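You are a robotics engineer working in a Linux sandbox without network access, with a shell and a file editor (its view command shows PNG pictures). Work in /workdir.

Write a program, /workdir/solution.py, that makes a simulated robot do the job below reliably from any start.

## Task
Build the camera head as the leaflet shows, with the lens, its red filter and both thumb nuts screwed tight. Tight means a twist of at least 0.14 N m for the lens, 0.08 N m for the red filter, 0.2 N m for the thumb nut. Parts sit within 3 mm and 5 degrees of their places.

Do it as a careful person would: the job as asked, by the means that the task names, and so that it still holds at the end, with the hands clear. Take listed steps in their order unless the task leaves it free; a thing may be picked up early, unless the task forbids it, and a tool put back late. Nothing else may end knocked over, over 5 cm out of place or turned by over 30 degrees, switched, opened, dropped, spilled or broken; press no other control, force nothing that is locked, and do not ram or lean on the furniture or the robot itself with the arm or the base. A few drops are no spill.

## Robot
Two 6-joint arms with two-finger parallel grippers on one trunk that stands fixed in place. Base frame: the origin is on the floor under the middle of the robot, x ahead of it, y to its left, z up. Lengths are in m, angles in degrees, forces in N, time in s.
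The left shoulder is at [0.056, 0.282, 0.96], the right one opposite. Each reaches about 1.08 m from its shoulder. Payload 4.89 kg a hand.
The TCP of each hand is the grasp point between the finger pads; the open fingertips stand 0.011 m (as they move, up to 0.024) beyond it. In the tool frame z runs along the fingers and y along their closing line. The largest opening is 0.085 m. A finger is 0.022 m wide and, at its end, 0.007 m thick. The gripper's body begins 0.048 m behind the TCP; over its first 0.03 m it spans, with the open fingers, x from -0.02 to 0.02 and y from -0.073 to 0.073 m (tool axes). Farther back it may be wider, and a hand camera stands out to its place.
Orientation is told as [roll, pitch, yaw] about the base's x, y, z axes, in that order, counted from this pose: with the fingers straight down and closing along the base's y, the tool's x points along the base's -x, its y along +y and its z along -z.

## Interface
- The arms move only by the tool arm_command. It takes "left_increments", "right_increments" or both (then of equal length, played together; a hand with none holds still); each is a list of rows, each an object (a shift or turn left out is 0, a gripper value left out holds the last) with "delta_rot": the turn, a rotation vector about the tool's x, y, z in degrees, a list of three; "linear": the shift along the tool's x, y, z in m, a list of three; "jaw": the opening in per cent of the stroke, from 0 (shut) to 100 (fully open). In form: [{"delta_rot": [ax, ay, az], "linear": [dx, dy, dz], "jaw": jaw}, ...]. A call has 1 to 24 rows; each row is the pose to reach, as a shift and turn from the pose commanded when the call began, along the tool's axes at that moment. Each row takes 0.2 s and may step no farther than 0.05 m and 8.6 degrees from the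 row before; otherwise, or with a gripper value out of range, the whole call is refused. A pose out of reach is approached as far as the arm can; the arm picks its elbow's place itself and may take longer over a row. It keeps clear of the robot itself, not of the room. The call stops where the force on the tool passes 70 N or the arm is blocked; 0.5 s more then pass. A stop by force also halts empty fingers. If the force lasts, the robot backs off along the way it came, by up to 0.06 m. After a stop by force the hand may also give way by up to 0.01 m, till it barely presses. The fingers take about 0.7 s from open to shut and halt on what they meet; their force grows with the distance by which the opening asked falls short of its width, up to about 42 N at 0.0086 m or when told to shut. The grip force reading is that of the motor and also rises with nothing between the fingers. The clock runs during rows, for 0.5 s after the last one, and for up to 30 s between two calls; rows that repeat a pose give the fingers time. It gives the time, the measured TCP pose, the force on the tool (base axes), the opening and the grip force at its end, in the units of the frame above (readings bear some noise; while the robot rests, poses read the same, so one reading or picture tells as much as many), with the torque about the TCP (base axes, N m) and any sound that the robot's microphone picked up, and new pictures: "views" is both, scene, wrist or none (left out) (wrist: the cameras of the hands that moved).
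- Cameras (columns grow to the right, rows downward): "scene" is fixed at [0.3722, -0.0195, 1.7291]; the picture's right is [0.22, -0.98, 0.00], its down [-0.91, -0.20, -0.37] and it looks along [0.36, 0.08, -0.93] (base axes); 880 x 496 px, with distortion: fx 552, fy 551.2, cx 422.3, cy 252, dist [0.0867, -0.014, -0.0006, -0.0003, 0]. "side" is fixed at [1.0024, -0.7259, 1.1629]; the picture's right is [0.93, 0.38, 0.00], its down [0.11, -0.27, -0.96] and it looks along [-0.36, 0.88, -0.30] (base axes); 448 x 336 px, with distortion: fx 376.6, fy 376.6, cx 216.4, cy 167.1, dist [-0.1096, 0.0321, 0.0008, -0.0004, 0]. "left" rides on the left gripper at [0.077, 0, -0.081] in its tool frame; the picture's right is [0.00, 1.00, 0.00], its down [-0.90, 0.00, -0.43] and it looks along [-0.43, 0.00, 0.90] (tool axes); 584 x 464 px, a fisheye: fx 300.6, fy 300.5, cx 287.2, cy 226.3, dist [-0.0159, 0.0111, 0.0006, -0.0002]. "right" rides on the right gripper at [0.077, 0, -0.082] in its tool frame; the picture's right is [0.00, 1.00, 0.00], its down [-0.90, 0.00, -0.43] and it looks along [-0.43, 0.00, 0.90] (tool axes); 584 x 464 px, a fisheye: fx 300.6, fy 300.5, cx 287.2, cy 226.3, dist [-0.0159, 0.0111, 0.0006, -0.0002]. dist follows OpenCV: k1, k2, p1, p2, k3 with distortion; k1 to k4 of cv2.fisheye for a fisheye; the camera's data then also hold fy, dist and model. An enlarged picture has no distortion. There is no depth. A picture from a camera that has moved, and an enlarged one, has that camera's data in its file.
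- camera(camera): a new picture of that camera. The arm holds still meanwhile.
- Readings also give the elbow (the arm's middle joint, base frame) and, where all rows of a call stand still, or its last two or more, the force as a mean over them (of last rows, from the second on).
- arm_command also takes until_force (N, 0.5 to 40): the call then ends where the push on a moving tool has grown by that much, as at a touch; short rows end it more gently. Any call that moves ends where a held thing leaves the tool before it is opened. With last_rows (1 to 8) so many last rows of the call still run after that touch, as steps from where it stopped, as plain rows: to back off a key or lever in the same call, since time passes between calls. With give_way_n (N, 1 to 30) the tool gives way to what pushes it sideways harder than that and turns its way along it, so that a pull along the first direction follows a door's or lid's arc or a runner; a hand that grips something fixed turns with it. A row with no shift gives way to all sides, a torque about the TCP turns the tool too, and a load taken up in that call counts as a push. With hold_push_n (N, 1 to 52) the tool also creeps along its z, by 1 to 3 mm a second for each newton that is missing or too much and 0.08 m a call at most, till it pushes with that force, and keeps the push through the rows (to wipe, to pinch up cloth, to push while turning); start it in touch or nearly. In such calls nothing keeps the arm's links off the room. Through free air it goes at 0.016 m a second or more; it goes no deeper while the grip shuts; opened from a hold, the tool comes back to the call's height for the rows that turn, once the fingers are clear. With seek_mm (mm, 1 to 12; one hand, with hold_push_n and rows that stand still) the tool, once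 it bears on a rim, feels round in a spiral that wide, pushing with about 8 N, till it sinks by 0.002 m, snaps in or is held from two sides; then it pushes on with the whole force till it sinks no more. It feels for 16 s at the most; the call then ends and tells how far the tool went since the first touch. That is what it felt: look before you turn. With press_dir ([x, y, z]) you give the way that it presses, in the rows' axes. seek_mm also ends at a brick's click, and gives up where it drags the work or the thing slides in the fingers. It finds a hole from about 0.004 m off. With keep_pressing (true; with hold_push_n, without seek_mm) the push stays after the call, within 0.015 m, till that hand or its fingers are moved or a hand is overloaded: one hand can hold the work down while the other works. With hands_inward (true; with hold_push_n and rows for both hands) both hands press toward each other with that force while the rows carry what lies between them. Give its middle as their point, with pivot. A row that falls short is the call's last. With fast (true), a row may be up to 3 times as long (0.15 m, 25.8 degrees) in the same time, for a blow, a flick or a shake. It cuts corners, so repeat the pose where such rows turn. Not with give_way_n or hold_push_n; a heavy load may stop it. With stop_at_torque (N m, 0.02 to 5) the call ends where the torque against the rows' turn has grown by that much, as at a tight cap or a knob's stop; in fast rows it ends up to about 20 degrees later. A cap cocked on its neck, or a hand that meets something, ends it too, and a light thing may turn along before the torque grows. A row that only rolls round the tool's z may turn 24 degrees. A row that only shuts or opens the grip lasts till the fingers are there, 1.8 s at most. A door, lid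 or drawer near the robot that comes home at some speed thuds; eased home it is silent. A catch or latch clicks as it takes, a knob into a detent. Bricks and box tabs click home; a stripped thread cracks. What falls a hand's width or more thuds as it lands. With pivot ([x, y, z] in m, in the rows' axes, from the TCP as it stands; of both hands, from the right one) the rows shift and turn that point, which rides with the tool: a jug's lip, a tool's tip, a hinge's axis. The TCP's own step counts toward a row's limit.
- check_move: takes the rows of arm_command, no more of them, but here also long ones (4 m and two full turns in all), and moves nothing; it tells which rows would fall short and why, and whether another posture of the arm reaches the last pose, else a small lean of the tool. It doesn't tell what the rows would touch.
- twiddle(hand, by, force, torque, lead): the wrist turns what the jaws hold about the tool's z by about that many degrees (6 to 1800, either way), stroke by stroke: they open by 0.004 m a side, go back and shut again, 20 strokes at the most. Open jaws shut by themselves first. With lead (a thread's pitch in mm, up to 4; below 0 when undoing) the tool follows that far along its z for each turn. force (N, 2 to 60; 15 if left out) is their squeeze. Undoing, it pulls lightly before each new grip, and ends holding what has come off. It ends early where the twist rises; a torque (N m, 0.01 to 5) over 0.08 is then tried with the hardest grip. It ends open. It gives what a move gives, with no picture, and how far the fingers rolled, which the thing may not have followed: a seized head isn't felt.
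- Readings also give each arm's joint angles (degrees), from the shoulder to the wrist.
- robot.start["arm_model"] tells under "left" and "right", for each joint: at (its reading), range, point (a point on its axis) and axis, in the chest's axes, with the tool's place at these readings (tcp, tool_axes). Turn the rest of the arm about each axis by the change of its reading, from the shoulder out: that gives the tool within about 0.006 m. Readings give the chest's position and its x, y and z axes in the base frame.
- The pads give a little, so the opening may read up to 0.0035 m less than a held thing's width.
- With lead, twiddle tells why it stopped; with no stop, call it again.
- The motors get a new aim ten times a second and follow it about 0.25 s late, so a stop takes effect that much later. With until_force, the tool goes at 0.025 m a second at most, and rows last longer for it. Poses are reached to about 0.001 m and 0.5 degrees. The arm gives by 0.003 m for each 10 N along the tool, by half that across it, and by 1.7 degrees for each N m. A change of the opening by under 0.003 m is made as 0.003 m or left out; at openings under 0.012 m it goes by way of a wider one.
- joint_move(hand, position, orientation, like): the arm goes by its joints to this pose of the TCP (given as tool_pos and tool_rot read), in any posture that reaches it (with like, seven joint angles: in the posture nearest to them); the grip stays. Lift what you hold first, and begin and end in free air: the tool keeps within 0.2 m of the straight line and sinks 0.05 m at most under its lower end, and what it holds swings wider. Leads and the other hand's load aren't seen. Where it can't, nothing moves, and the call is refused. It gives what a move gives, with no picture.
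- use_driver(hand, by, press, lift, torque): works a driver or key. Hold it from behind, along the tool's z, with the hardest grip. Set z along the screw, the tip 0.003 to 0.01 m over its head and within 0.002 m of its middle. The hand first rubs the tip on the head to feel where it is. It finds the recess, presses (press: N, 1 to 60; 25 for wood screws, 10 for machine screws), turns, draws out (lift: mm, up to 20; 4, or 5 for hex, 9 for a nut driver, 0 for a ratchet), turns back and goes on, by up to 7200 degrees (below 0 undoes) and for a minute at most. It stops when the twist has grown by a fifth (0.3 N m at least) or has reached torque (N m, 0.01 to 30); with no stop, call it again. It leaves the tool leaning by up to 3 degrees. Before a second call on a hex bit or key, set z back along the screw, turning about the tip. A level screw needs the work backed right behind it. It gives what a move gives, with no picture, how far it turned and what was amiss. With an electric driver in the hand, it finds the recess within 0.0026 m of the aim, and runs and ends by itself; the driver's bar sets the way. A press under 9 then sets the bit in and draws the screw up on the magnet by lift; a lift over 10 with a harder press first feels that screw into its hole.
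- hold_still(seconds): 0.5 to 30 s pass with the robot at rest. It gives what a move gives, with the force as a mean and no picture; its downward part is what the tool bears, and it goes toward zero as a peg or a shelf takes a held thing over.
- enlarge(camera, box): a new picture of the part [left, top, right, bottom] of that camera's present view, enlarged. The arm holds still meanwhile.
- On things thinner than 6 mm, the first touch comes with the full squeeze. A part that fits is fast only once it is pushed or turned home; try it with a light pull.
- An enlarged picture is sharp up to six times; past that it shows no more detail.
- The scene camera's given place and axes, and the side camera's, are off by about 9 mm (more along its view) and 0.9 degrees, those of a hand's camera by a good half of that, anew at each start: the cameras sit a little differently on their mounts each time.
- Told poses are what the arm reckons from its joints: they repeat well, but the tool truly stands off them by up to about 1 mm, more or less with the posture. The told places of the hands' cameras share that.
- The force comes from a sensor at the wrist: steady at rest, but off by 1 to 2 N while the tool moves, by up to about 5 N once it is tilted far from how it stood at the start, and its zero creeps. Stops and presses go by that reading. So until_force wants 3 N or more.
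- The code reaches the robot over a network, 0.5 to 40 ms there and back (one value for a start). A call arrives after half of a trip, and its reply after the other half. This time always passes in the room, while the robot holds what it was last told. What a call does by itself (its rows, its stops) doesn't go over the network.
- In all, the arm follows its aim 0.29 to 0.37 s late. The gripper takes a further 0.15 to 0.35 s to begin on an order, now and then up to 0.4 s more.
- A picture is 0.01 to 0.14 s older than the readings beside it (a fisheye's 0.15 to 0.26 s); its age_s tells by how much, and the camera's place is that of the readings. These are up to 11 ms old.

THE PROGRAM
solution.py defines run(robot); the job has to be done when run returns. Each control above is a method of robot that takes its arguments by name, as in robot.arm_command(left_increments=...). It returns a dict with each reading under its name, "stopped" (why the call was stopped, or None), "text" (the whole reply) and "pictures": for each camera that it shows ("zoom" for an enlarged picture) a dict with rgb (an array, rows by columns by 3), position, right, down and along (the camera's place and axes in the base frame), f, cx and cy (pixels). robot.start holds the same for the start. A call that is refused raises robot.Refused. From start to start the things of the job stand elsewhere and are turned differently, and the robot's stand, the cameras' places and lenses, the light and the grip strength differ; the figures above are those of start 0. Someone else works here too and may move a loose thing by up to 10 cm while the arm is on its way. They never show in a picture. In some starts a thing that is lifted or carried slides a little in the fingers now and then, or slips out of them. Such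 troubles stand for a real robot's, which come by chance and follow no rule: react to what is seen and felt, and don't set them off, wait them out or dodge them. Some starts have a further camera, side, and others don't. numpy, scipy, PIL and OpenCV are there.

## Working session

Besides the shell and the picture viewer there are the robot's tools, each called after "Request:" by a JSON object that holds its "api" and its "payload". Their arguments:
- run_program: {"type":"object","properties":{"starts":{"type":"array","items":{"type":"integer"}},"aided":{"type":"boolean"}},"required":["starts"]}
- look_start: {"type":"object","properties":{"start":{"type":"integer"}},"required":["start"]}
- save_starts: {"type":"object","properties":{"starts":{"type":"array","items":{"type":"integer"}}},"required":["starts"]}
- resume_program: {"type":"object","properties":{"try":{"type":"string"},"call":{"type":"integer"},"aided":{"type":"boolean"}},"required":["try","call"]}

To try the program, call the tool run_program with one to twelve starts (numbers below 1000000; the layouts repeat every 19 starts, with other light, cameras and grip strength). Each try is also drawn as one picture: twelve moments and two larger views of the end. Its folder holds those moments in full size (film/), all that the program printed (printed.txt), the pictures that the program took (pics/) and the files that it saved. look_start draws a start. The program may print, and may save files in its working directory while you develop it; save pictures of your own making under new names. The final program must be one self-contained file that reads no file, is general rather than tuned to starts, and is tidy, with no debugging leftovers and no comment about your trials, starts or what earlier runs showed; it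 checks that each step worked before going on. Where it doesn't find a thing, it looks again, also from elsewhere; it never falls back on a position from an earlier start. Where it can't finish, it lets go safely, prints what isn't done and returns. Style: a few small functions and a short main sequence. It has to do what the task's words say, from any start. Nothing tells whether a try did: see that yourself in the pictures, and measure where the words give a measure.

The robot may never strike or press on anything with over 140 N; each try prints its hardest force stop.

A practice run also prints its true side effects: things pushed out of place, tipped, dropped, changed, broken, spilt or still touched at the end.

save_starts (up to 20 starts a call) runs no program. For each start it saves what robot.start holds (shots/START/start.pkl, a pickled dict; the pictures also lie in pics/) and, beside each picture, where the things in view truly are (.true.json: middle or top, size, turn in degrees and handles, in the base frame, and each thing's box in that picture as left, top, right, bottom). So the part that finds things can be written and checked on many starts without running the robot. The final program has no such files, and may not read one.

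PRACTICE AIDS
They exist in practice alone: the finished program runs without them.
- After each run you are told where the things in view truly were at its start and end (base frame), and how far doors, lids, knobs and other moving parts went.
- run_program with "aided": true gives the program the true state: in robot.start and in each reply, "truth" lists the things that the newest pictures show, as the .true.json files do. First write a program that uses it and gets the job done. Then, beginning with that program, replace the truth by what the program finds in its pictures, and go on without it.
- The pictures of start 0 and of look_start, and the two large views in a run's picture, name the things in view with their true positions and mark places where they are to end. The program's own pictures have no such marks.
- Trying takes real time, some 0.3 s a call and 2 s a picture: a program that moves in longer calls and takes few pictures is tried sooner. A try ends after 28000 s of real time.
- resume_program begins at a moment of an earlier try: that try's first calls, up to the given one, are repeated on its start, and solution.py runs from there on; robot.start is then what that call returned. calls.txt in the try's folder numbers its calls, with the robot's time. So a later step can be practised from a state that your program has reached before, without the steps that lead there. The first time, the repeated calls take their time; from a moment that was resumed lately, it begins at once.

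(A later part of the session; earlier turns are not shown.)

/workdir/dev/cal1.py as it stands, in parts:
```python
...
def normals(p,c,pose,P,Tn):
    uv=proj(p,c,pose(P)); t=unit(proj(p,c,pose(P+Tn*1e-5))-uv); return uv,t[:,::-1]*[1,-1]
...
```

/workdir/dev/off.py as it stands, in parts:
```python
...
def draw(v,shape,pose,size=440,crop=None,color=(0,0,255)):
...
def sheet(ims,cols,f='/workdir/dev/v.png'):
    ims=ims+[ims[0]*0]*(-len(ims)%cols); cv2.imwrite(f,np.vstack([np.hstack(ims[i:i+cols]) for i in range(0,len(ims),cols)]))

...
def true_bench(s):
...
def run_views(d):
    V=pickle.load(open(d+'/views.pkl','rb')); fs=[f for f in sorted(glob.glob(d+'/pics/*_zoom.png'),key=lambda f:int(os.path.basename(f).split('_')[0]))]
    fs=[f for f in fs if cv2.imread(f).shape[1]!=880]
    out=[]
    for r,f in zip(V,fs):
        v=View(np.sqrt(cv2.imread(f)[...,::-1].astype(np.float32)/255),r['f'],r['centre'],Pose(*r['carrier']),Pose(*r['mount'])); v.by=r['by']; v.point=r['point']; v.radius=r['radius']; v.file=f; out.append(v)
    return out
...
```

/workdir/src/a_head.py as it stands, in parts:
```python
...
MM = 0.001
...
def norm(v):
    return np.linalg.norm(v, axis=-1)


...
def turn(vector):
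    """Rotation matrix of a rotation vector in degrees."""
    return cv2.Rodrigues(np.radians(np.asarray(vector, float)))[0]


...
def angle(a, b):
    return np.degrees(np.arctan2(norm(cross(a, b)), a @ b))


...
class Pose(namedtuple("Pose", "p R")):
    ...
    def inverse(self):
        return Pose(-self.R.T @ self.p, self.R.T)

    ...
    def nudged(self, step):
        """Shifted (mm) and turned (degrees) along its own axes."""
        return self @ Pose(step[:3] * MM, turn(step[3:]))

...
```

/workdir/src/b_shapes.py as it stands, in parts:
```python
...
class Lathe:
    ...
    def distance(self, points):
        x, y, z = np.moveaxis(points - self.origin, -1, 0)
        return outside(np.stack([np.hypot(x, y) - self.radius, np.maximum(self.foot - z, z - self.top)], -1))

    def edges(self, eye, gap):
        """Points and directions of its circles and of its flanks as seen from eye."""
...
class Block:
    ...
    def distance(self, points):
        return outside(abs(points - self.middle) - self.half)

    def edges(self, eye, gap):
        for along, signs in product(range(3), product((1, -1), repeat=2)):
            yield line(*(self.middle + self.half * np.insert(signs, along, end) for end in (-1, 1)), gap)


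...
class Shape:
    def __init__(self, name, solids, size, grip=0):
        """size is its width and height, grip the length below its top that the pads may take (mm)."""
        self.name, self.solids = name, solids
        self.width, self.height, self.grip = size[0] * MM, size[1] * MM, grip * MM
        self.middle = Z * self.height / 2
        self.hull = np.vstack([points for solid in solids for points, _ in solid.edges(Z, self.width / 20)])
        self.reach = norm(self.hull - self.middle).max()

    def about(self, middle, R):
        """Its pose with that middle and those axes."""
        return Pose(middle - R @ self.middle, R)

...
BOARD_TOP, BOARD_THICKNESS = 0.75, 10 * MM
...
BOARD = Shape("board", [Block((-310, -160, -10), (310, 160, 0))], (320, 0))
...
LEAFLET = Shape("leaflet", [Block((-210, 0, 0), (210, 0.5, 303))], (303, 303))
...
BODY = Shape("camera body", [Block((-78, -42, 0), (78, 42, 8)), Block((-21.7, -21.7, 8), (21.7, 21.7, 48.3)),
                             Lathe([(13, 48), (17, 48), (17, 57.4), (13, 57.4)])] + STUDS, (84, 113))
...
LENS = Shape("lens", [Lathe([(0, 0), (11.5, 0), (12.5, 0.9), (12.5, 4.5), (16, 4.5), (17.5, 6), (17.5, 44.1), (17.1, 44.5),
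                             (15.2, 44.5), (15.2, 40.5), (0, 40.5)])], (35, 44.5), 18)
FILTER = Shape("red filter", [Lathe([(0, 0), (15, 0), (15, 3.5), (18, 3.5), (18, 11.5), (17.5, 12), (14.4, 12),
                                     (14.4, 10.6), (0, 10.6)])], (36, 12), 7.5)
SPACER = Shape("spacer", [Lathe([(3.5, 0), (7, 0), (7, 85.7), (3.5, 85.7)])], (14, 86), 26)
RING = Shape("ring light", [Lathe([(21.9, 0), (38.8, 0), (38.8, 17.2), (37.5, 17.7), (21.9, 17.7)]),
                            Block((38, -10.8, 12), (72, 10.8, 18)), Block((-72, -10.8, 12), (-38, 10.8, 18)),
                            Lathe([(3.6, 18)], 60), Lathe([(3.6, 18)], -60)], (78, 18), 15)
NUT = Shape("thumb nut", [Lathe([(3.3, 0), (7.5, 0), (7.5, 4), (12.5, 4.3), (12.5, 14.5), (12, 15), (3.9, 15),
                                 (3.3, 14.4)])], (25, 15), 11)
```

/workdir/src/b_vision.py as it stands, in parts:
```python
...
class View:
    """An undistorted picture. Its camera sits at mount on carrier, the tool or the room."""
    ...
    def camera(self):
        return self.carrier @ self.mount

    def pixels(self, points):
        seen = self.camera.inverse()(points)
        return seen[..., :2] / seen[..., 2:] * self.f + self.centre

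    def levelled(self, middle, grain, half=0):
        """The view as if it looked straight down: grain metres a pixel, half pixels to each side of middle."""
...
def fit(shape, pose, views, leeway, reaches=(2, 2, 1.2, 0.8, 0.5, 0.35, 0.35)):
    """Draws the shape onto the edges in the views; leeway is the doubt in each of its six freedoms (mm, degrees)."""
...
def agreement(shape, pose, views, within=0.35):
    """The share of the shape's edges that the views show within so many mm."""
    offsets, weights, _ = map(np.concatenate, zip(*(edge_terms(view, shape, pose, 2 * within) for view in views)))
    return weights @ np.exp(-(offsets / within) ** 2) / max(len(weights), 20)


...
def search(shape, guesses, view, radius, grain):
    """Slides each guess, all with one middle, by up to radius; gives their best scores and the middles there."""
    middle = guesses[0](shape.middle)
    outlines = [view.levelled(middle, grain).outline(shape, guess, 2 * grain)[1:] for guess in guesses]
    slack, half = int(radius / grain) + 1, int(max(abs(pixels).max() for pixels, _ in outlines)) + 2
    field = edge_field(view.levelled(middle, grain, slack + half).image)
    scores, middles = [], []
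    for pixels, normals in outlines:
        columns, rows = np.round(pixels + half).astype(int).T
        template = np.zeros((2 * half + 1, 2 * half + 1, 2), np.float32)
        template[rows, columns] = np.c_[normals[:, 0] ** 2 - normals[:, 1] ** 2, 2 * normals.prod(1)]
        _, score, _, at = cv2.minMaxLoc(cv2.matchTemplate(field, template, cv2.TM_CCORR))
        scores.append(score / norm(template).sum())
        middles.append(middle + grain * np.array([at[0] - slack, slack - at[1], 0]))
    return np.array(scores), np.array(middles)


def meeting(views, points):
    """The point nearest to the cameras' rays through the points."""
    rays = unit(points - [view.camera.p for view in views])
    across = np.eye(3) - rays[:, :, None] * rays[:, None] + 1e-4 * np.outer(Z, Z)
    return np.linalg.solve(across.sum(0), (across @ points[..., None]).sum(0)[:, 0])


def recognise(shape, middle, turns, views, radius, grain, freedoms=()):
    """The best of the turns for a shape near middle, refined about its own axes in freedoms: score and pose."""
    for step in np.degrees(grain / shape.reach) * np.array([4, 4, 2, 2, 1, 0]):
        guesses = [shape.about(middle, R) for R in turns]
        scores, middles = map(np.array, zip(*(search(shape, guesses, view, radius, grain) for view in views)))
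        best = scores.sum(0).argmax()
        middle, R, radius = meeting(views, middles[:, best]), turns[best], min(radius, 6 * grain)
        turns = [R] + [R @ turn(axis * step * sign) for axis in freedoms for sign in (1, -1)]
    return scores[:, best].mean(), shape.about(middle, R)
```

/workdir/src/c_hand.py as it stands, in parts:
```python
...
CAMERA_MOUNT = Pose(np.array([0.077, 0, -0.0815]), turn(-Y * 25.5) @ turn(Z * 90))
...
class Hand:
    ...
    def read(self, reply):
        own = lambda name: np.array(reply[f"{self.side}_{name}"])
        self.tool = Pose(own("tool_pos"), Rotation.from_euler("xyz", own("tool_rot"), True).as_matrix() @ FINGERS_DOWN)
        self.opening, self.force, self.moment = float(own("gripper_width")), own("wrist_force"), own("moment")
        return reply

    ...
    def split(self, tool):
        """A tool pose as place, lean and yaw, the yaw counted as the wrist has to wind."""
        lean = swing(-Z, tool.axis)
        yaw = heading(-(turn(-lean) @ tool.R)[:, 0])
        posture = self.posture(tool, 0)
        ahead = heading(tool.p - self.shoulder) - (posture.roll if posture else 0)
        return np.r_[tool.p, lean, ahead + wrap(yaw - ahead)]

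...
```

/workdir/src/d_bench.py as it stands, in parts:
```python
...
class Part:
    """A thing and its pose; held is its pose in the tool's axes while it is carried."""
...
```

View /workdir/dev/v.png

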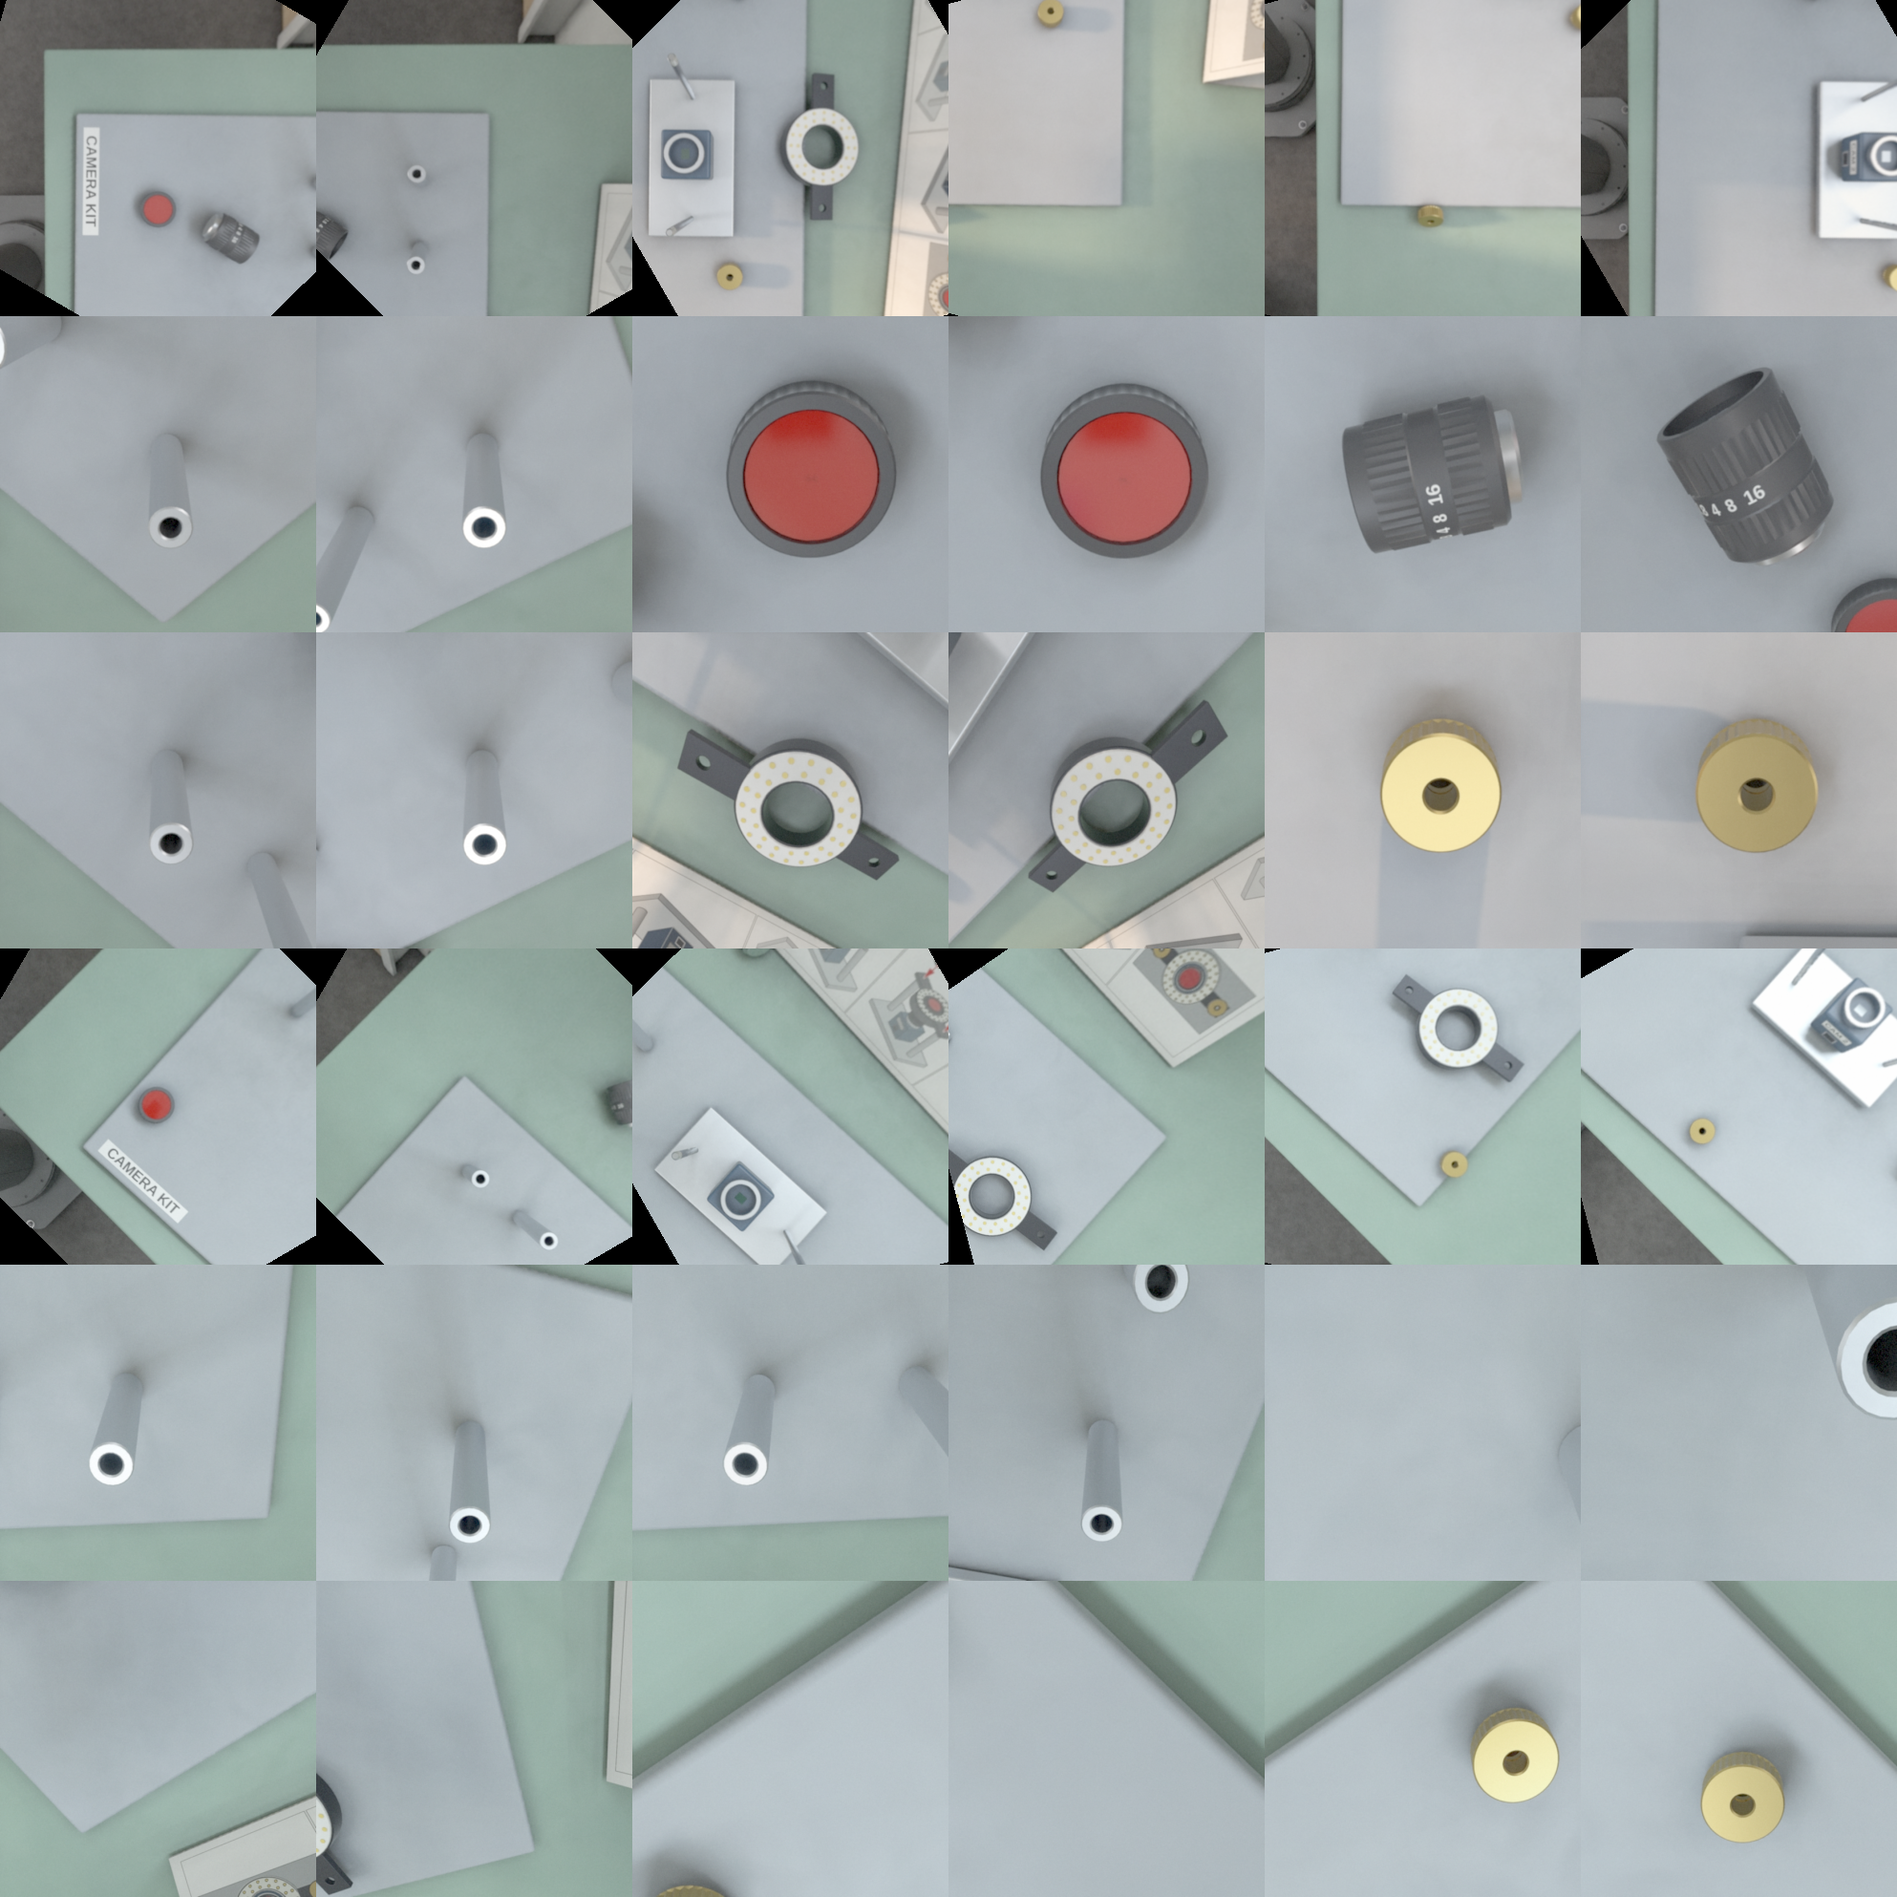

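```bash
cd /workdir; python3 - <<'E'
s=open('src/b_vision.py').read()
a=s.index('def recognise')
s=s[:a]+'''def recognise(shape, middle, turns, views, radius, grain, freedoms=()):
    """The best of the turns for a shape near middle, refined about its own axes in freedoms: score and pose."""
    coarseness = 8
    for _ in range(12):
        guesses = [shape.about(middle, R) for R in turns]
        scores, middles = map(np.array, zip(*(search(shape, guesses, view, radius, grain) for view in views)))
        best = scores.sum(0).argmax()
        middle, R, radius = meeting(views, middles[:, best]), turns[best], min(radius, 6 * grain)
        coarseness /= 2 if best == 0 else 1
        if coarseness < 1:
            break
        step = np.degrees(coarseness * grain / shape.reach)
        turns = [R] + [R @ turn(axis * step * sign) for axis in freedoms for sign in (1, -1)]
    return scores[:, best].mean(), shape.about(middle, R)
'''
s=s.replace("    across = np.eye(3) - rays[:, :, None] * rays[:, None] + 1e-4 * np.outer(Z, Z)","    across = np.eye(3) - rays[:, :, None] * rays[:, None] + 1e-3 * np.outer(Z, Z)")
open('src/b_vision.py','w').write(s)
E
cat >> src/e_find.py <<'E'


def attitudes(shape, tilts, step):
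    """Turns of a part with its axis at these tilts from upright, about step degrees apart."""
    if shape is RING:
        return [turn(Z * yaw) @ turn(X * tilt) for tilt in tilts if tilt % 180 == 0 for yaw in range(0, 180, step)]
    return [turn(Z * yaw) @ turn(X * tilt) for tilt in tilts
            for yaw in np.arange(0, 360, step / max(np.sin(np.radians(tilt)), 1e-3))]


def masked(bench, view, shape, ruled_out):
    """The view without what is known to be something else, and without what lacks the shape's tone."""
    image = view.image.copy()
    pixels_per_cm = int(0.01 * view.f / (view.camera.p[2] - BOARD_TOP))
    red, green, blue = cv2.split(cv2.blur(image, (3, 3)))
    ground = cv2.medianBlur(np.uint8(255 * green), min(12 * pixels_per_cm, 254) + 1) / 255
    toned = {NUT: (red > 1.15 * blue) & (red > 0.97 * green), SPACER: green > 0}.get(shape, green < 0.8 * ground)
    keep = cv2.dilate(np.uint8(toned), np.ones((2 * pixels_per_cm,) * 2))
    known = [(BODY, bench.body), (LEAFLET, bench.leaflet)] + [(part.shape, part.pose) for part in bench.parts if part.pose]
    for thing, pose in known + ruled_out:
        for solid in thing.solids:
            points = pose(np.vstack([points for points, _ in solid.edges(Z, thing.width / 10)]))
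            points = points[view.camera.inverse()(points)[:, 2] > 0.02]
            if len(points):
                cv2.fillConvexPoly(keep, cv2.convexHull(np.int32(view.pixels(points))), 0)
    image[keep == 0] = np.nan
    return View(image, view.f, view.centre, view.camera)


def hunt(bench, shape, sweep, ruled_out=()):
    """The likeliest pose of a part in the sweep's views, and its score."""
    turns, best = attitudes(shape, (0, 35, 90, 180), 12), (0, None)
    for place, view in sweep:
        view = masked(bench, view, shape, list(ruled_out))
        for x, y in product((-0.11, 0, 0.11), repeat=2):
            middle = place + [x, y, shape.height / 2]
            if np.isfinite(view.levelled(middle, 5 * MM, 16).image).mean() > 0.002:
                found = recognise(shape, middle, turns, [view], 0.06, 1.2 * MM, [Z] if shape is RING else [X, Y])
                best = max(best, found, key=lambda entry: entry[0])
    return best


def measure(bench, shape, middle, views):
    """The pose of a part near middle that best fits the views and rests on something, and how well."""
    found = []
    for tilts in ((0, 20, 40), (65, 90, 115), (140, 160, 180)):
        turns = attitudes(shape, tilts, 15)
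        if turns:
            _, pose = recognise(shape, middle, turns, views, 0.02, shape.reach / 45, [X, Y, Z] if shape is RING else [X, Y])
            pose = fit(shape, pose, views, (3, 3, 3, 5, 5, 5 * (shape is RING)))
            gap = min(BOARD.distance(bench.board.inverse()(pose(shape.hull))).min(),
                      pose(shape.hull)[:, 2].min() - bench.board.p[2] + BOARD_THICKNESS)
            found.append((agreement(shape, pose, views) - 0.15 * min(abs(gap) / 0.003, 1) ** 2, pose, gap))
    return found
E
cat > dev/t8.py <<'E'
exec(open('/workdir/dev/off.py').read())
ims=[]
MOUNT={39:[-3.02,0.51,9.05,-0.25,-0.2,0.09],46:[-5.9,2.95,11.46,0.04,0.07,0.27]}
for s in (39,46):
    V=run_views(f'runs/009_start{s}'); b=true_bench(s); T=b.parts; b.parts=[p for p in T if p.shape is SPACER]
    for v in V: v.mount=CAMERA_MOUNT.nudged(np.array(MOUNT[s]))
    sweep=[(v.point,v) for v in V[16:22]]
    for shape in (RING,LENS,FILTER,NUT,NUT):
        t0=time.time(); sc,p=hunt(b,shape,sweep); t1=time.time()
        err=min(norm(q.middle-p(shape.middle)) for q in T if q.shape is shape)
        b.parts.append(Part(shape,p)); sc2,p2=hunt(b,shape,sweep)
        print(s,shape.name,'%.2f err %.0f tilt %.0f next %.2f  %.1fs'%(sc,err*1000,angle(p.axis,Z),sc2,t1-t0),p2 and b.board.inverse()(p2.p))
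    print('spacer decoy',hunt(b,SPACER,sweep)[0])
    if s==39:
      for k in range(22,36,2):
        vs=V[k:k+2]; q=min(T,key=lambda q:norm(q.middle-vs[0].point)); t0=time.time()
        F=measure(b,q.shape,q.middle+[.005,-.004,.006],vs); sc,p,_=max(F,key=lambda e:e[0])
        print(q.shape.name,[('%.2f %.0f gap %.1f'%(f[0],angle(f[1].axis,Z),f[2]*1000)) for f in F],(p(q.shape.middle)-q.middle)*1000,'%.1fs'%(time.time()-t0))
        ims+=[draw(v,q.shape,p,280,1.15) for v in vs]
sheet(ims,7)
E
python3 dev/t8.py
```

```text
39 ring light 0.50 err 5 tilt 180 next 0.14  24.6s [-0.41  0.16  0.02]
39 lens 0.47 err 133 tilt 100 next 0.40  12.6s [-0.38  0.19  0.03]
39 red filter 0.58 err 330 tilt 86 next 0.53  11.0s [-0.39  0.01  0.01]
39 thumb nut 0.69 err 2 tilt 13 next 0.46  3.3s [-0.45  0.2   0.01]
39 thumb nut 0.46 err 574 tilt 104 next 0.29  2.1s [ 0.33 -0.07  0.01]
spacer decoy 0.57514447
spacer ['0.59 0 gap -1.3', '0.09 138 gap 76.2', '0.59 180 gap -1.4'] [-0.32 -0.42 -1.63] 1.7s
red filter ['0.69 2 gap -0.8', '0.69 2 gap -0.8', '0.38 158 gap -4.8'] [ 0.22  0.42 -0.32] 3.2s
lens ['0.09 48 gap -4.9', '0.64 91 gap -0.4', '0.08 148 gap -14.8'] [ 0.07  0.64 -0.62] 3.1s
spacer ['0.58 0 gap -1.0', '0.13 146 gap 78.2', '0.59 180 gap -1.0'] [-0.37 -0.34 -1.28] 2.1s
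ring light ['0.59 11 gap -1.0', '0.21 167 gap -3.4'] [-0.35  0.52 -1.39] 2.3s
thumb nut ['0.66 0 gap -0.8', '0.66 0 gap -0.7', '0.31 180 gap 2.5'] [ 0.55  0.19 -0.22] 3.5s
thumb nut ['0.23 14 gap -10.9', '0.07 97 gap 18.9', '0.48 130 gap -0.5'] [ 0.05 -2.6   1.58] 2.9s
46 ring light 0.54 err 1 tilt 180 next 0.11  20.5s [-0.26 -0.13  0.02]
46 lens 0.48 err 359 tilt 165 next 0.36  9.2s [-0.26 -0.15  0.02]
46 red filter 0.44 err 81 tilt 83 next 0.37  8.1s [-0.43  0.24  0.01]
46 thumb nut 0.37 err 5 tilt 42 next 0.28  2.4s [-0.03 -0.12  0.  ]
46 thumb nut 0.28 err 1 tilt 1 next 0.10  1.9s [-0.47  0.19  0.01]
spacer decoy 0.5020452
```

View /workdir/dev/v.png

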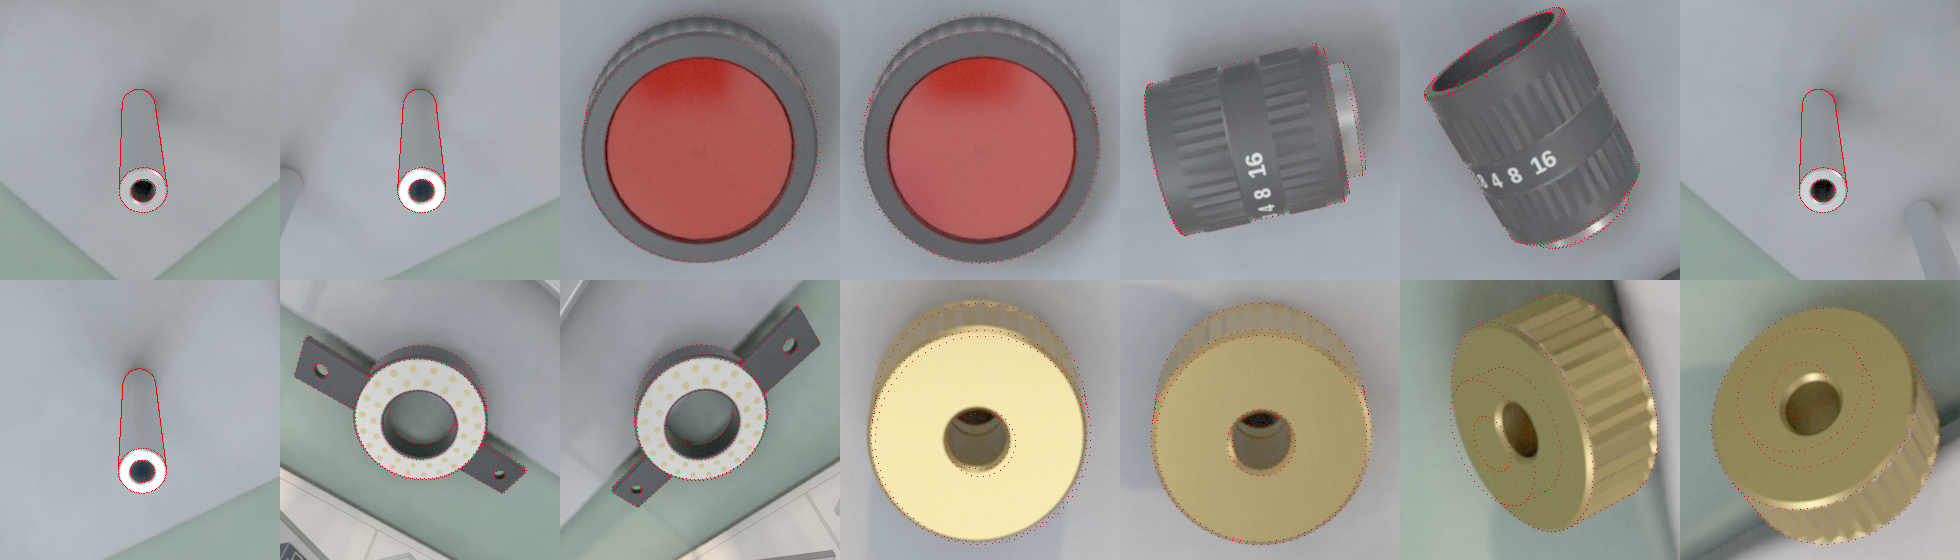

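```bash
cd /workdir; python3 - <<'E'
s=open('src/b_vision.py').read()
s=s.replace('''        template[rows, columns] = np.c_[normals[:, 0] ** 2 - normals[:, 1] ** 2, 2 * normals.prod(1)]
''','''        doubled = np.c_[normals[:, 0] ** 2 - normals[:, 1] ** 2, 2 * normals.prod(1)]
        template[rows, columns] = doubled / (1.1 + doubled @ doubled.mean(0))[:, None]  # rare directions weigh more
''')
open('src/b_vision.py','w').write(s)
s=open('src/e_find.py').read()
s=s[:s.index('def masked')]+'''def tone(shape, image):
    """How much each pixel looks like the part: brass for a nut, dark for the lens, else unlike the ground."""
    red, green, blue = cv2.split(image)
    ratio = image / (cv2.medianBlur(np.uint8(255 * np.nan_to_num(image, nan=np.nanmedian(image))), 61) + 1.0) * 255
    tones = {NUT: (np.minimum(red, green) - blue) / (green + blue + 0.01) / 0.2, LENS: (1 - ratio[..., 0]) / 0.35}
    return np.nan_to_num(np.clip(tones.get(shape, abs(1 - ratio[..., 1]) / 0.3), 0, 1))


def blot_out(image, view, shape, pose):
    for solid in shape.solids:
        points = pose(np.vstack([points for points, _ in solid.edges(Z, shape.width / 10)]))
        hull = cv2.convexHull(np.int32(view.pixels(points[view.camera.inverse()(points)[:, 2] > 0.02])))
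        cv2.fillConvexPoly(image, hull, 0)
        cv2.polylines(image, [hull], True, 0, 3)


def hunt(bench, shape, sweep, ruled_out=()):
    """The likeliest pose of a part in the sweep's views, apart from all known things, with its score."""
    known = [(BODY, bench.body), (LEAFLET, bench.leaflet)] + [(part.shape, part.pose) for part in bench.parts if part.pose]
    seeds, grain = [], 2 * MM
    for place, view in sweep:
        flat = view.levelled(place, grain, 100)
        likeness = tone(shape, flat.image)
        for thing in known + list(ruled_out):
            blot_out(likeness, flat, *thing)
        likeness = cv2.GaussianBlur(likeness, (0, 0), 0.3 * shape.width / grain)
        for row, column in np.argwhere((likeness == cv2.dilate(likeness, np.ones((15, 15)))) & (likeness > 0.08)):
            seeds.append((likeness[row, column], place + [(column - 100) * grain, (100 - row) * grain, shape.height / 2], view))
    found = [(0, None)]
    for likeness, middle, view in sorted(seeds, key=lambda seed: -seed[0])[:16]:
        score, pose = recognise(shape, middle, attitudes(shape, (0, 40, 90, 180), 12), [view], 0.7 * shape.reach, 1.2 * MM, shape.freedoms)
        found.append((score * likeness ** 0.3, pose))
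    return max(found, key=lambda entry: entry[0])


def measure(bench, shape, middle, views):
    """The pose of a part near middle that best fits the views and rests on something, and how well."""
    found = []
    for tilts in ((0, 20), (40, 55), (75, 90, 105), (125, 140), (160, 180)):
        turns = attitudes(shape, tilts, 12)
        if turns:
            _, pose = recognise(shape, middle, turns, views, 0.02, shape.reach / 22, shape.freedoms)
            _, pose = recognise(shape, pose(shape.middle), [pose.R], views, shape.reach / 8, shape.reach / 45, shape.freedoms)
            pose = fit(shape, pose, views, (3, 3, 3, 5, 5, 5 * (shape is RING)), np.array([4, 3, 2, 1.5, 1, 1]) * 0.35)
            gap = min(BOARD.distance(bench.board.inverse()(pose(shape.hull))).min(),
                      pose(shape.hull)[:, 2].min() - bench.board.p[2] + BOARD_THICKNESS)
            found.append((agreement(shape, pose, views) - 0.15 * min(abs(gap) / 0.003, 1) ** 2, pose, gap))
    return found
'''
open('src/e_find.py','w').write(s)
s=open('src/b_shapes.py').read()
s=s.replace('''        self.middle = Z * self.height / 2
''','''        self.middle = Z * self.height / 2
        self.freedoms = [X, Y] if len(solids) == 1 else [X, Y, Z]
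''')
open('src/b_shapes.py','w').write(s)
E
python3 dev/t8.py
```

```text
39 ring light 0.71 err 2 tilt 13 next 0.27  12.6s [-0.21 -0.08  0.02]
39 lens 0.71 err 73 tilt 40 next 0.56  3.9s [-0.17  0.01  0.02]
39 red filter 0.54 err 335 tilt 116 next 0.43  3.3s [-0.19  0.    0.01]
39 thumb nut 0.75 err 1 tilt 0 next 0.50  2.9s [ 0.31 -0.07  0.  ]
39 thumb nut 0.50 err 6 tilt 50 next 0.23  2.8s [-0.39  0.05  0.01]
spacer decoy 0.28781604766845703
spacer ['0.60 0 gap -1.3', '0.10 25 gap 4.7', '0.59 0 gap -1.4', '0.11 155 gap 3.9', '0.60 180 gap -1.3'] [-0.32 -0.42 -1.61] 3.3s
red filter ['0.69 2 gap -0.8', '0.67 1 gap -0.9', '0.40 178 gap 2.0', '0.40 178 gap 1.8', '0.40 178 gap 1.9'] [ 0.21  0.44 -0.34] 4.9s
lens ['0.13 25 gap -7.4', '0.09 46 gap -5.0', '0.64 91 gap -0.4', '0.07 179 gap -4.7', '0.10 155 gap -11.7'] [ 0.06  0.64 -0.63] 5.2s
spacer ['0.51 0 gap -1.4', '0.10 23 gap 4.8', '-0.06 125 gap 17.5', '0.35 177 gap -1.6', '0.58 180 gap -1.1'] [-0.38 -0.35 -1.35] 3.5s
ring light ['0.58 11 gap -1.0', '0.33 166 gap -2.0'] [-0.35  0.51 -1.38] 3.7s
thumb nut ['0.66 0 gap -0.8', '0.66 3 gap -0.9', '0.66 0 gap -0.8', '0.36 177 gap 2.2', '0.36 177 gap 2.1'] [0.42 0.   0.04] 5.1s
thumb nut ['0.20 12 gap -10.5', '0.78 50 gap -0.4', '0.02 84 gap 33.3', '0.49 130 gap -0.4', '0.49 130 gap -0.4'] [ 0.28  0.26 -0.83] 5.1s
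46 ring light 0.67 err 1 tilt 5 next 0.28  13.6s [-0.29 -0.08  0.02]
46 lens 0.45 err 23 tilt 88 next 0.36  4.4s [-0.34 -0.23  0.02]
46 red filter 0.84 err 2 tilt 149 next 0.51  3.5s [-0.44  0.05  0.01]
46 thumb nut 0.76 err 1 tilt 0 next 0.75  0.8s [ 0.3  -0.11  0.  ]
46 thumb nut 0.75 err 2 tilt 5 next 0.23  0.7s [-0.46  0.21  0.01]
spacer decoy 0.4378574788570404
```

```bash
cd /workdir; python3 - <<'E'
s=open('src/e_find.py').read()
a=s.index('def hunt'); b=s.index('def measure')
s=s[:a]+'''def candidates(bench, shape, sweep):
    """Scored poses at which the part may lie in the sweep's views, apart from all known things."""
    known = [(BODY, bench.body), (LEAFLET, bench.leaflet)] + [(part.shape, part.pose) for part in bench.parts if part.pose]
    seeds, grain = [], 2 * MM
    for place, view in sweep:
        flat = view.levelled(place, grain, 100)
        likeness = tone(shape, flat.image)
        for thing in known:
            blot_out(likeness, flat, *thing)
        likeness = cv2.GaussianBlur(likeness, (0, 0), 0.3 * shape.width / grain)
        for row, column in np.argwhere((likeness == cv2.dilate(likeness, np.ones((15, 15)))) & (likeness > 0.08)):
            seeds.append((likeness[row, column], place + [(column - 100) * grain, (100 - row) * grain, shape.height / 2], view))
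    for likeness, middle, view in sorted(seeds, key=lambda seed: -seed[0])[:16]:
        score, pose = recognise(shape, middle, attitudes(shape, (0, 40, 90, 180), 12), [view], 0.7 * shape.reach,
                                max(1.2 * MM, shape.reach / 40), shape.freedoms)
        yield score, likeness, pose


'''+s[b:]
open('src/e_find.py','w').write(s)
E
cat > dev/t9.py <<'E'
exec(open('/workdir/dev/off.py').read())
MOUNT={39:[-3.02,0.51,9.05,-0.25,-0.2,0.09],46:[-5.9,2.95,11.46,0.04,0.07,0.27]}
for s in (39,46):
    V=run_views(f'runs/009_start{s}'); b=true_bench(s); T=b.parts; b.parts=[]
    for v in V: v.mount=CAMERA_MOUNT.nudged(np.array(MOUNT[s]))
    sweep=[(v.point,v) for v in V[16:22]]
    for shape in (RING,LENS,FILTER,NUT,SPACER):
        t0=time.time(); out=[]
        for sc,lk,p in candidates(b,shape,sweep):
            q=min(T,key=lambda q:norm(q.middle-p(shape.middle))); e=norm(q.middle-p(shape.middle))
            out.append('%s %.2f/%.2f/%d'%(q.shape.name[:4].upper() if e<.03 else '(%d,%d)'%tuple(b.board.inverse()(p.p)[:2]*100),sc,lk,angle(p.axis,Z)))
        print(s,shape.name,'%.1fs'%(time.time()-t0),' | '.join(out))
E
python3 dev/t9.py
```

```text
39 ring light 8.8s (17,-22) 0.25/0.82/172 | (1,-22) 0.28/0.78/167 | RING 0.73/0.75/162 | LENS 0.24/0.68/13 | (35,-21) 0.12/0.66/173 | (-3,-22) 0.20/0.65/174 | (-16,-20) 0.18/0.58/148 | (-41,16) 0.20/0.58/156 | (-38,1) 0.15/0.57/175 | LENS 0.32/0.51/160 | (22,-20) 0.24/0.51/167 | (-38,8) 0.10/0.49/169 | LENS 0.14/0.45/17 | (-26,-22) 0.18/0.44/175 | (-33,-15) 0.21/0.43/29 | (-10,19) 0.12/0.42/174
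39 lens 3.6s (15,-22) 0.30/0.98/45 | (40,-22) 0.21/0.97/90 | (3,-20) 0.29/0.96/90 | (-11,-22) 0.23/0.93/94 | LENS 0.54/0.93/87 | (-20,-20) 0.35/0.93/90 | (-38,2) 0.31/0.92/85 | (-38,0) 0.22/0.91/104 | (7,-20) 0.34/0.89/85 | (-7,15) 0.24/0.84/85 | LENS 0.41/0.84/35 | (4,19) 0.44/0.81/40 | (-6,19) 0.45/0.80/45 | LENS 0.60/0.79/92 | RING 0.69/0.69/26 | (-38,18) 0.39/0.69/102
39 red filter 2.7s (12,-21) 0.30/1.00/86 | (2,-22) 0.27/0.98/159 | LENS 0.39/0.98/86 | (39,-19) 0.38/0.97/92 | (-7,-20) 0.40/0.95/97 | (-39,3) 0.39/0.94/68 | (9,-20) 0.38/0.93/93 | (-16,-20) 0.37/0.93/147 | (-39,2) 0.19/0.90/90 | RING 0.62/0.88/43 | RING 0.30/0.87/90 | RED  0.86/0.87/21 | LENS 0.45/0.86/174 | LENS 0.41/0.86/82 | (-4,-24) 0.32/0.84/29 | (-7,16) 0.39/0.83/97
39 thumb nut 2.0s THUM 0.56/0.68/49 | THUM 0.84/0.66/4 | THUM 0.85/0.64/14 | THUM 0.86/0.63/0 | THUM 0.85/0.62/4 | (-44,19) 0.21/0.39/1 | (-39,4) 0.36/0.24/70 | (2,-19) 0.30/0.14/68 | (-39,12) 0.19/0.13/85 | (31,-19) 0.18/0.13/80 | (17,30) 0.25/0.13/90 | (13,-23) 0.26/0.12/80 | (-38,0) 0.15/0.12/16 | (17,-22) 0.25/0.12/16 | (40,-24) 0.07/0.11/90 | (8,-19) 0.31/0.11/94
39 spacer 2.8s (12,-26) 0.28/1.00/90 | (12,-26) 0.28/1.00/90 | (13,-26) 0.29/1.00/86 | (14,-18) 0.29/1.00/90 | (13,-18) 0.29/1.00/88 | (13,-18) 0.28/1.00/93 | (14,-18) 0.29/1.00/90 | (13,-18) 0.29/1.00/88 | (13,-18) 0.28/1.00/93 | (14,-18) 0.29/1.00/90 | (13,-18) 0.28/1.00/93 | (13,-18) 0.28/1.00/93 | (13,-18) 0.29/1.00/88 | (13,-18) 0.28/1.00/93 | (13,-18) 0.28/1.00/93 | (13,-18) 0.29/1.00/88
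46 ring light 7.8s (9,-19) 0.16/0.75/171 | (-45,16) 0.19/0.74/163 | (-36,-21) 0.21/0.73/5 | (26,-25) 0.10/0.65/167 | RING 0.59/0.64/168 | (-46,2) 0.18/0.64/25 | RING 0.75/0.62/4 | LENS 0.23/0.60/155 | (-12,-19) 0.13/0.59/166 | RING 0.29/0.58/8 | (-43,9) 0.11/0.57/171 | (17,-19) 0.14/0.53/6 | (1,-23) 0.11/0.50/168 | (-29,-20) 0.20/0.47/178 | LENS 0.20/0.46/178 | (-43,-21) 0.10/0.44/173
46 lens 4.4s (-34,-22) 0.36/0.99/92 | (-43,11) 0.24/0.97/80 | (-44,-9) 0.22/0.97/77 | (9,-22) 0.16/0.95/42 | (-11,-20) 0.26/0.95/102 | (16,0) 0.43/0.94/49 | (33,-25) 0.17/0.94/38 | (16,-22) 0.22/0.93/94 | (-44,19) 0.24/0.91/90 | LENS 0.41/0.88/75 | (-43,0) 0.22/0.86/97 | (13,-2) 0.51/0.84/90 | (34,-23) 0.18/0.84/39 | (0,-26) 0.03/0.84/108 | LENS 0.48/0.80/87 | (26,-2) 0.48/0.79/49
46 red filter 2.7s (-34,-20) 0.36/0.99/158 | (-43,13) 0.19/0.98/93 | (-44,-4) 0.20/0.97/97 | (15,0) 0.43/0.95/29 | (9,-22) 0.38/0.95/97 | (-10,-21) 0.40/0.95/97 | LENS 0.25/0.95/112 | (-46,19) 0.38/0.95/75 | (30,-23) 0.22/0.94/64 | (15,-22) 0.18/0.93/90 | (16,-1) 0.37/0.88/90 | LENS 0.46/0.87/146 | RED  0.88/0.86/148 | (-43,2) 0.30/0.86/108 | (27,1) 0.43/0.86/69 | (34,-23) 0.36/0.84/104
46 thumb nut 0.7s THUM 0.85/0.65/4 | THUM 0.88/0.61/0 | (-45,20) 0.35/0.24/104 | RED  0.66/0.21/0 | (-42,15) 0.15/0.09/90 | (-43,0) 0.15/0.09/40
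46 spacer 2.7s (-32,-18) 0.32/1.00/90 | (-30,-18) 0.38/1.00/115 | (-30,-18) 0.38/1.00/115 | (-34,-26) 0.34/1.00/88 | (-34,-26) 0.34/1.00/88 | (-32,-18) 0.32/1.00/90 | (-30,-18) 0.38/1.00/118 | (-30,-19) 0.44/1.00/96 | (-30,-19) 0.43/1.00/94 | (-32,-18) 0.32/1.00/90 | (-32,-18) 0.32/1.00/90 | (-31,-26) 0.38/1.00/90 | (-31,-26) 0.38/1.00/90 | (-32,-26) 0.38/1.00/90 | (-31,-26) 0.38/1.00/90 | (-31,-26) 0.38/1.00/90
```

```bash
cd /workdir; python3 - <<'E'
s=open('src/e_find.py').read()
s=s.replace('''        likeness = cv2.GaussianBlur(likeness, (0, 0), 0.3 * shape.width / grain)
''','''        near, far = (cv2.GaussianBlur(likeness, (0, 0), share * shape.width / grain) for share in (0.3, 0.9))
        likeness = near - 2 * far + 0.2 * near
''').replace("(likeness > 0.08)","(likeness > 0.04)").replace("[:16]:","[:10]:")
open('src/e_find.py','w').write(s)
E
python3 dev/t9.py
```

```text
39 ring light 3.9s LENS 0.24/0.48/13 | RING 0.71/0.40/161 | (17,-22) 0.25/0.33/174 | (36,-21) 0.11/0.31/175 | (-38,1) 0.15/0.30/175 | (-38,7) 0.11/0.28/176 | LENS 0.32/0.27/160 | (-10,19) 0.12/0.25/174 | LENS 0.14/0.25/17 | (-41,16) 0.19/0.24/168
39 lens 1.7s (-7,15) 0.24/0.51/85 | LENS 0.41/0.48/35 | (-6,19) 0.46/0.46/44 | (-38,0) 0.22/0.46/104 | (4,19) 0.44/0.40/40 | (-38,2) 0.31/0.40/85 | (-18,-20) 0.32/0.39/90 | LENS 0.61/0.34/92 | RED  0.86/0.33/40 | (12,15) 0.30/0.29/106
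39 red filter 1.3s RED  0.86/0.45/25 | (-39,0) 0.19/0.45/97 | LENS 0.45/0.44/174 | (-7,16) 0.39/0.42/97 | (-39,3) 0.31/0.35/104 | (-35,-17) 0.25/0.34/133 | LENS 0.40/0.33/82 | RED  0.87/0.30/5 | THUM 0.68/0.29/29 | (39,-19) 0.37/0.28/93
39 thumb nut 0.9s THUM 0.56/0.54/49 | THUM 0.84/0.52/4 | THUM 0.85/0.51/14 | THUM 0.85/0.45/4 | THUM 0.85/0.43/4 | (-39,6) 0.33/0.12/109 | (-15,-22) 0.30/0.05/85 | RED  0.61/0.04/10 | (11,-19) 0.22/0.04/90
39 spacer 1.5s (43,11) 0.14/0.34/50 | (7,12) 0.24/0.29/90 | (-21,-8) 0.43/0.28/36 | (-17,8) 0.39/0.28/30 | (-20,0) 0.16/0.28/90 | (-34,-26) 0.28/0.28/96 | (-24,-16) 0.25/0.26/88 | SPAC 0.63/0.26/180 | SPAC 0.79/0.25/11 | SPAC 0.69/0.23/3
46 ring light 5.1s RING 0.29/0.43/5 | LENS 0.22/0.40/155 | (9,-19) 0.16/0.36/172 | RING 0.60/0.33/162 | (-45,16) 0.19/0.30/166 | RING 0.75/0.29/4 | RING 0.75/0.29/5 | (-46,2) 0.17/0.27/30 | (33,-25) 0.10/0.27/154 | (-6,-23) 0.13/0.25/171
46 lens 2.4s LENS 0.48/0.45/87 | (13,-1) 0.53/0.44/90 | (27,0) 0.52/0.42/22 | (27,-2) 0.48/0.40/40 | (16,-22) 0.22/0.38/94 | (16,0) 0.44/0.38/49 | (21,-31) 0.04/0.37/90 | (-11,-20) 0.27/0.33/99 | (51,-5) 0.17/0.32/99 | RING 0.77/0.31/13
46 red filter 2.1s RED  0.88/0.48/148 | LENS 0.45/0.42/150 | (20,-22) 0.38/0.37/100 | (15,0) 0.44/0.37/34 | (48,-8) 0.24/0.36/32 | (21,-29) 0.04/0.35/90 | (16,0) 0.45/0.32/90 | (-10,-21) 0.40/0.30/97 | LENS 0.25/0.30/112 | (27,0) 0.46/0.27/25
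46 thumb nut 0.6s THUM 0.85/0.52/4 | THUM 0.88/0.50/0 | RED  0.66/0.18/0 | (-45,20) 0.35/0.14/104
46 spacer 2.4s (24,17) 0.27/0.54/65 | (49,-8) 0.21/0.40/46 | SPAC 0.60/0.32/28 | SPAC 0.71/0.30/176 | SPAC 0.45/0.26/43 | (-11,-15) 0.38/0.25/33 | SPAC 0.27/0.23/90 | (-41,1) 0.35/0.23/90 | (-2,-30) 0.05/0.21/71 | (14,-28) 0.27/0.20/94
```

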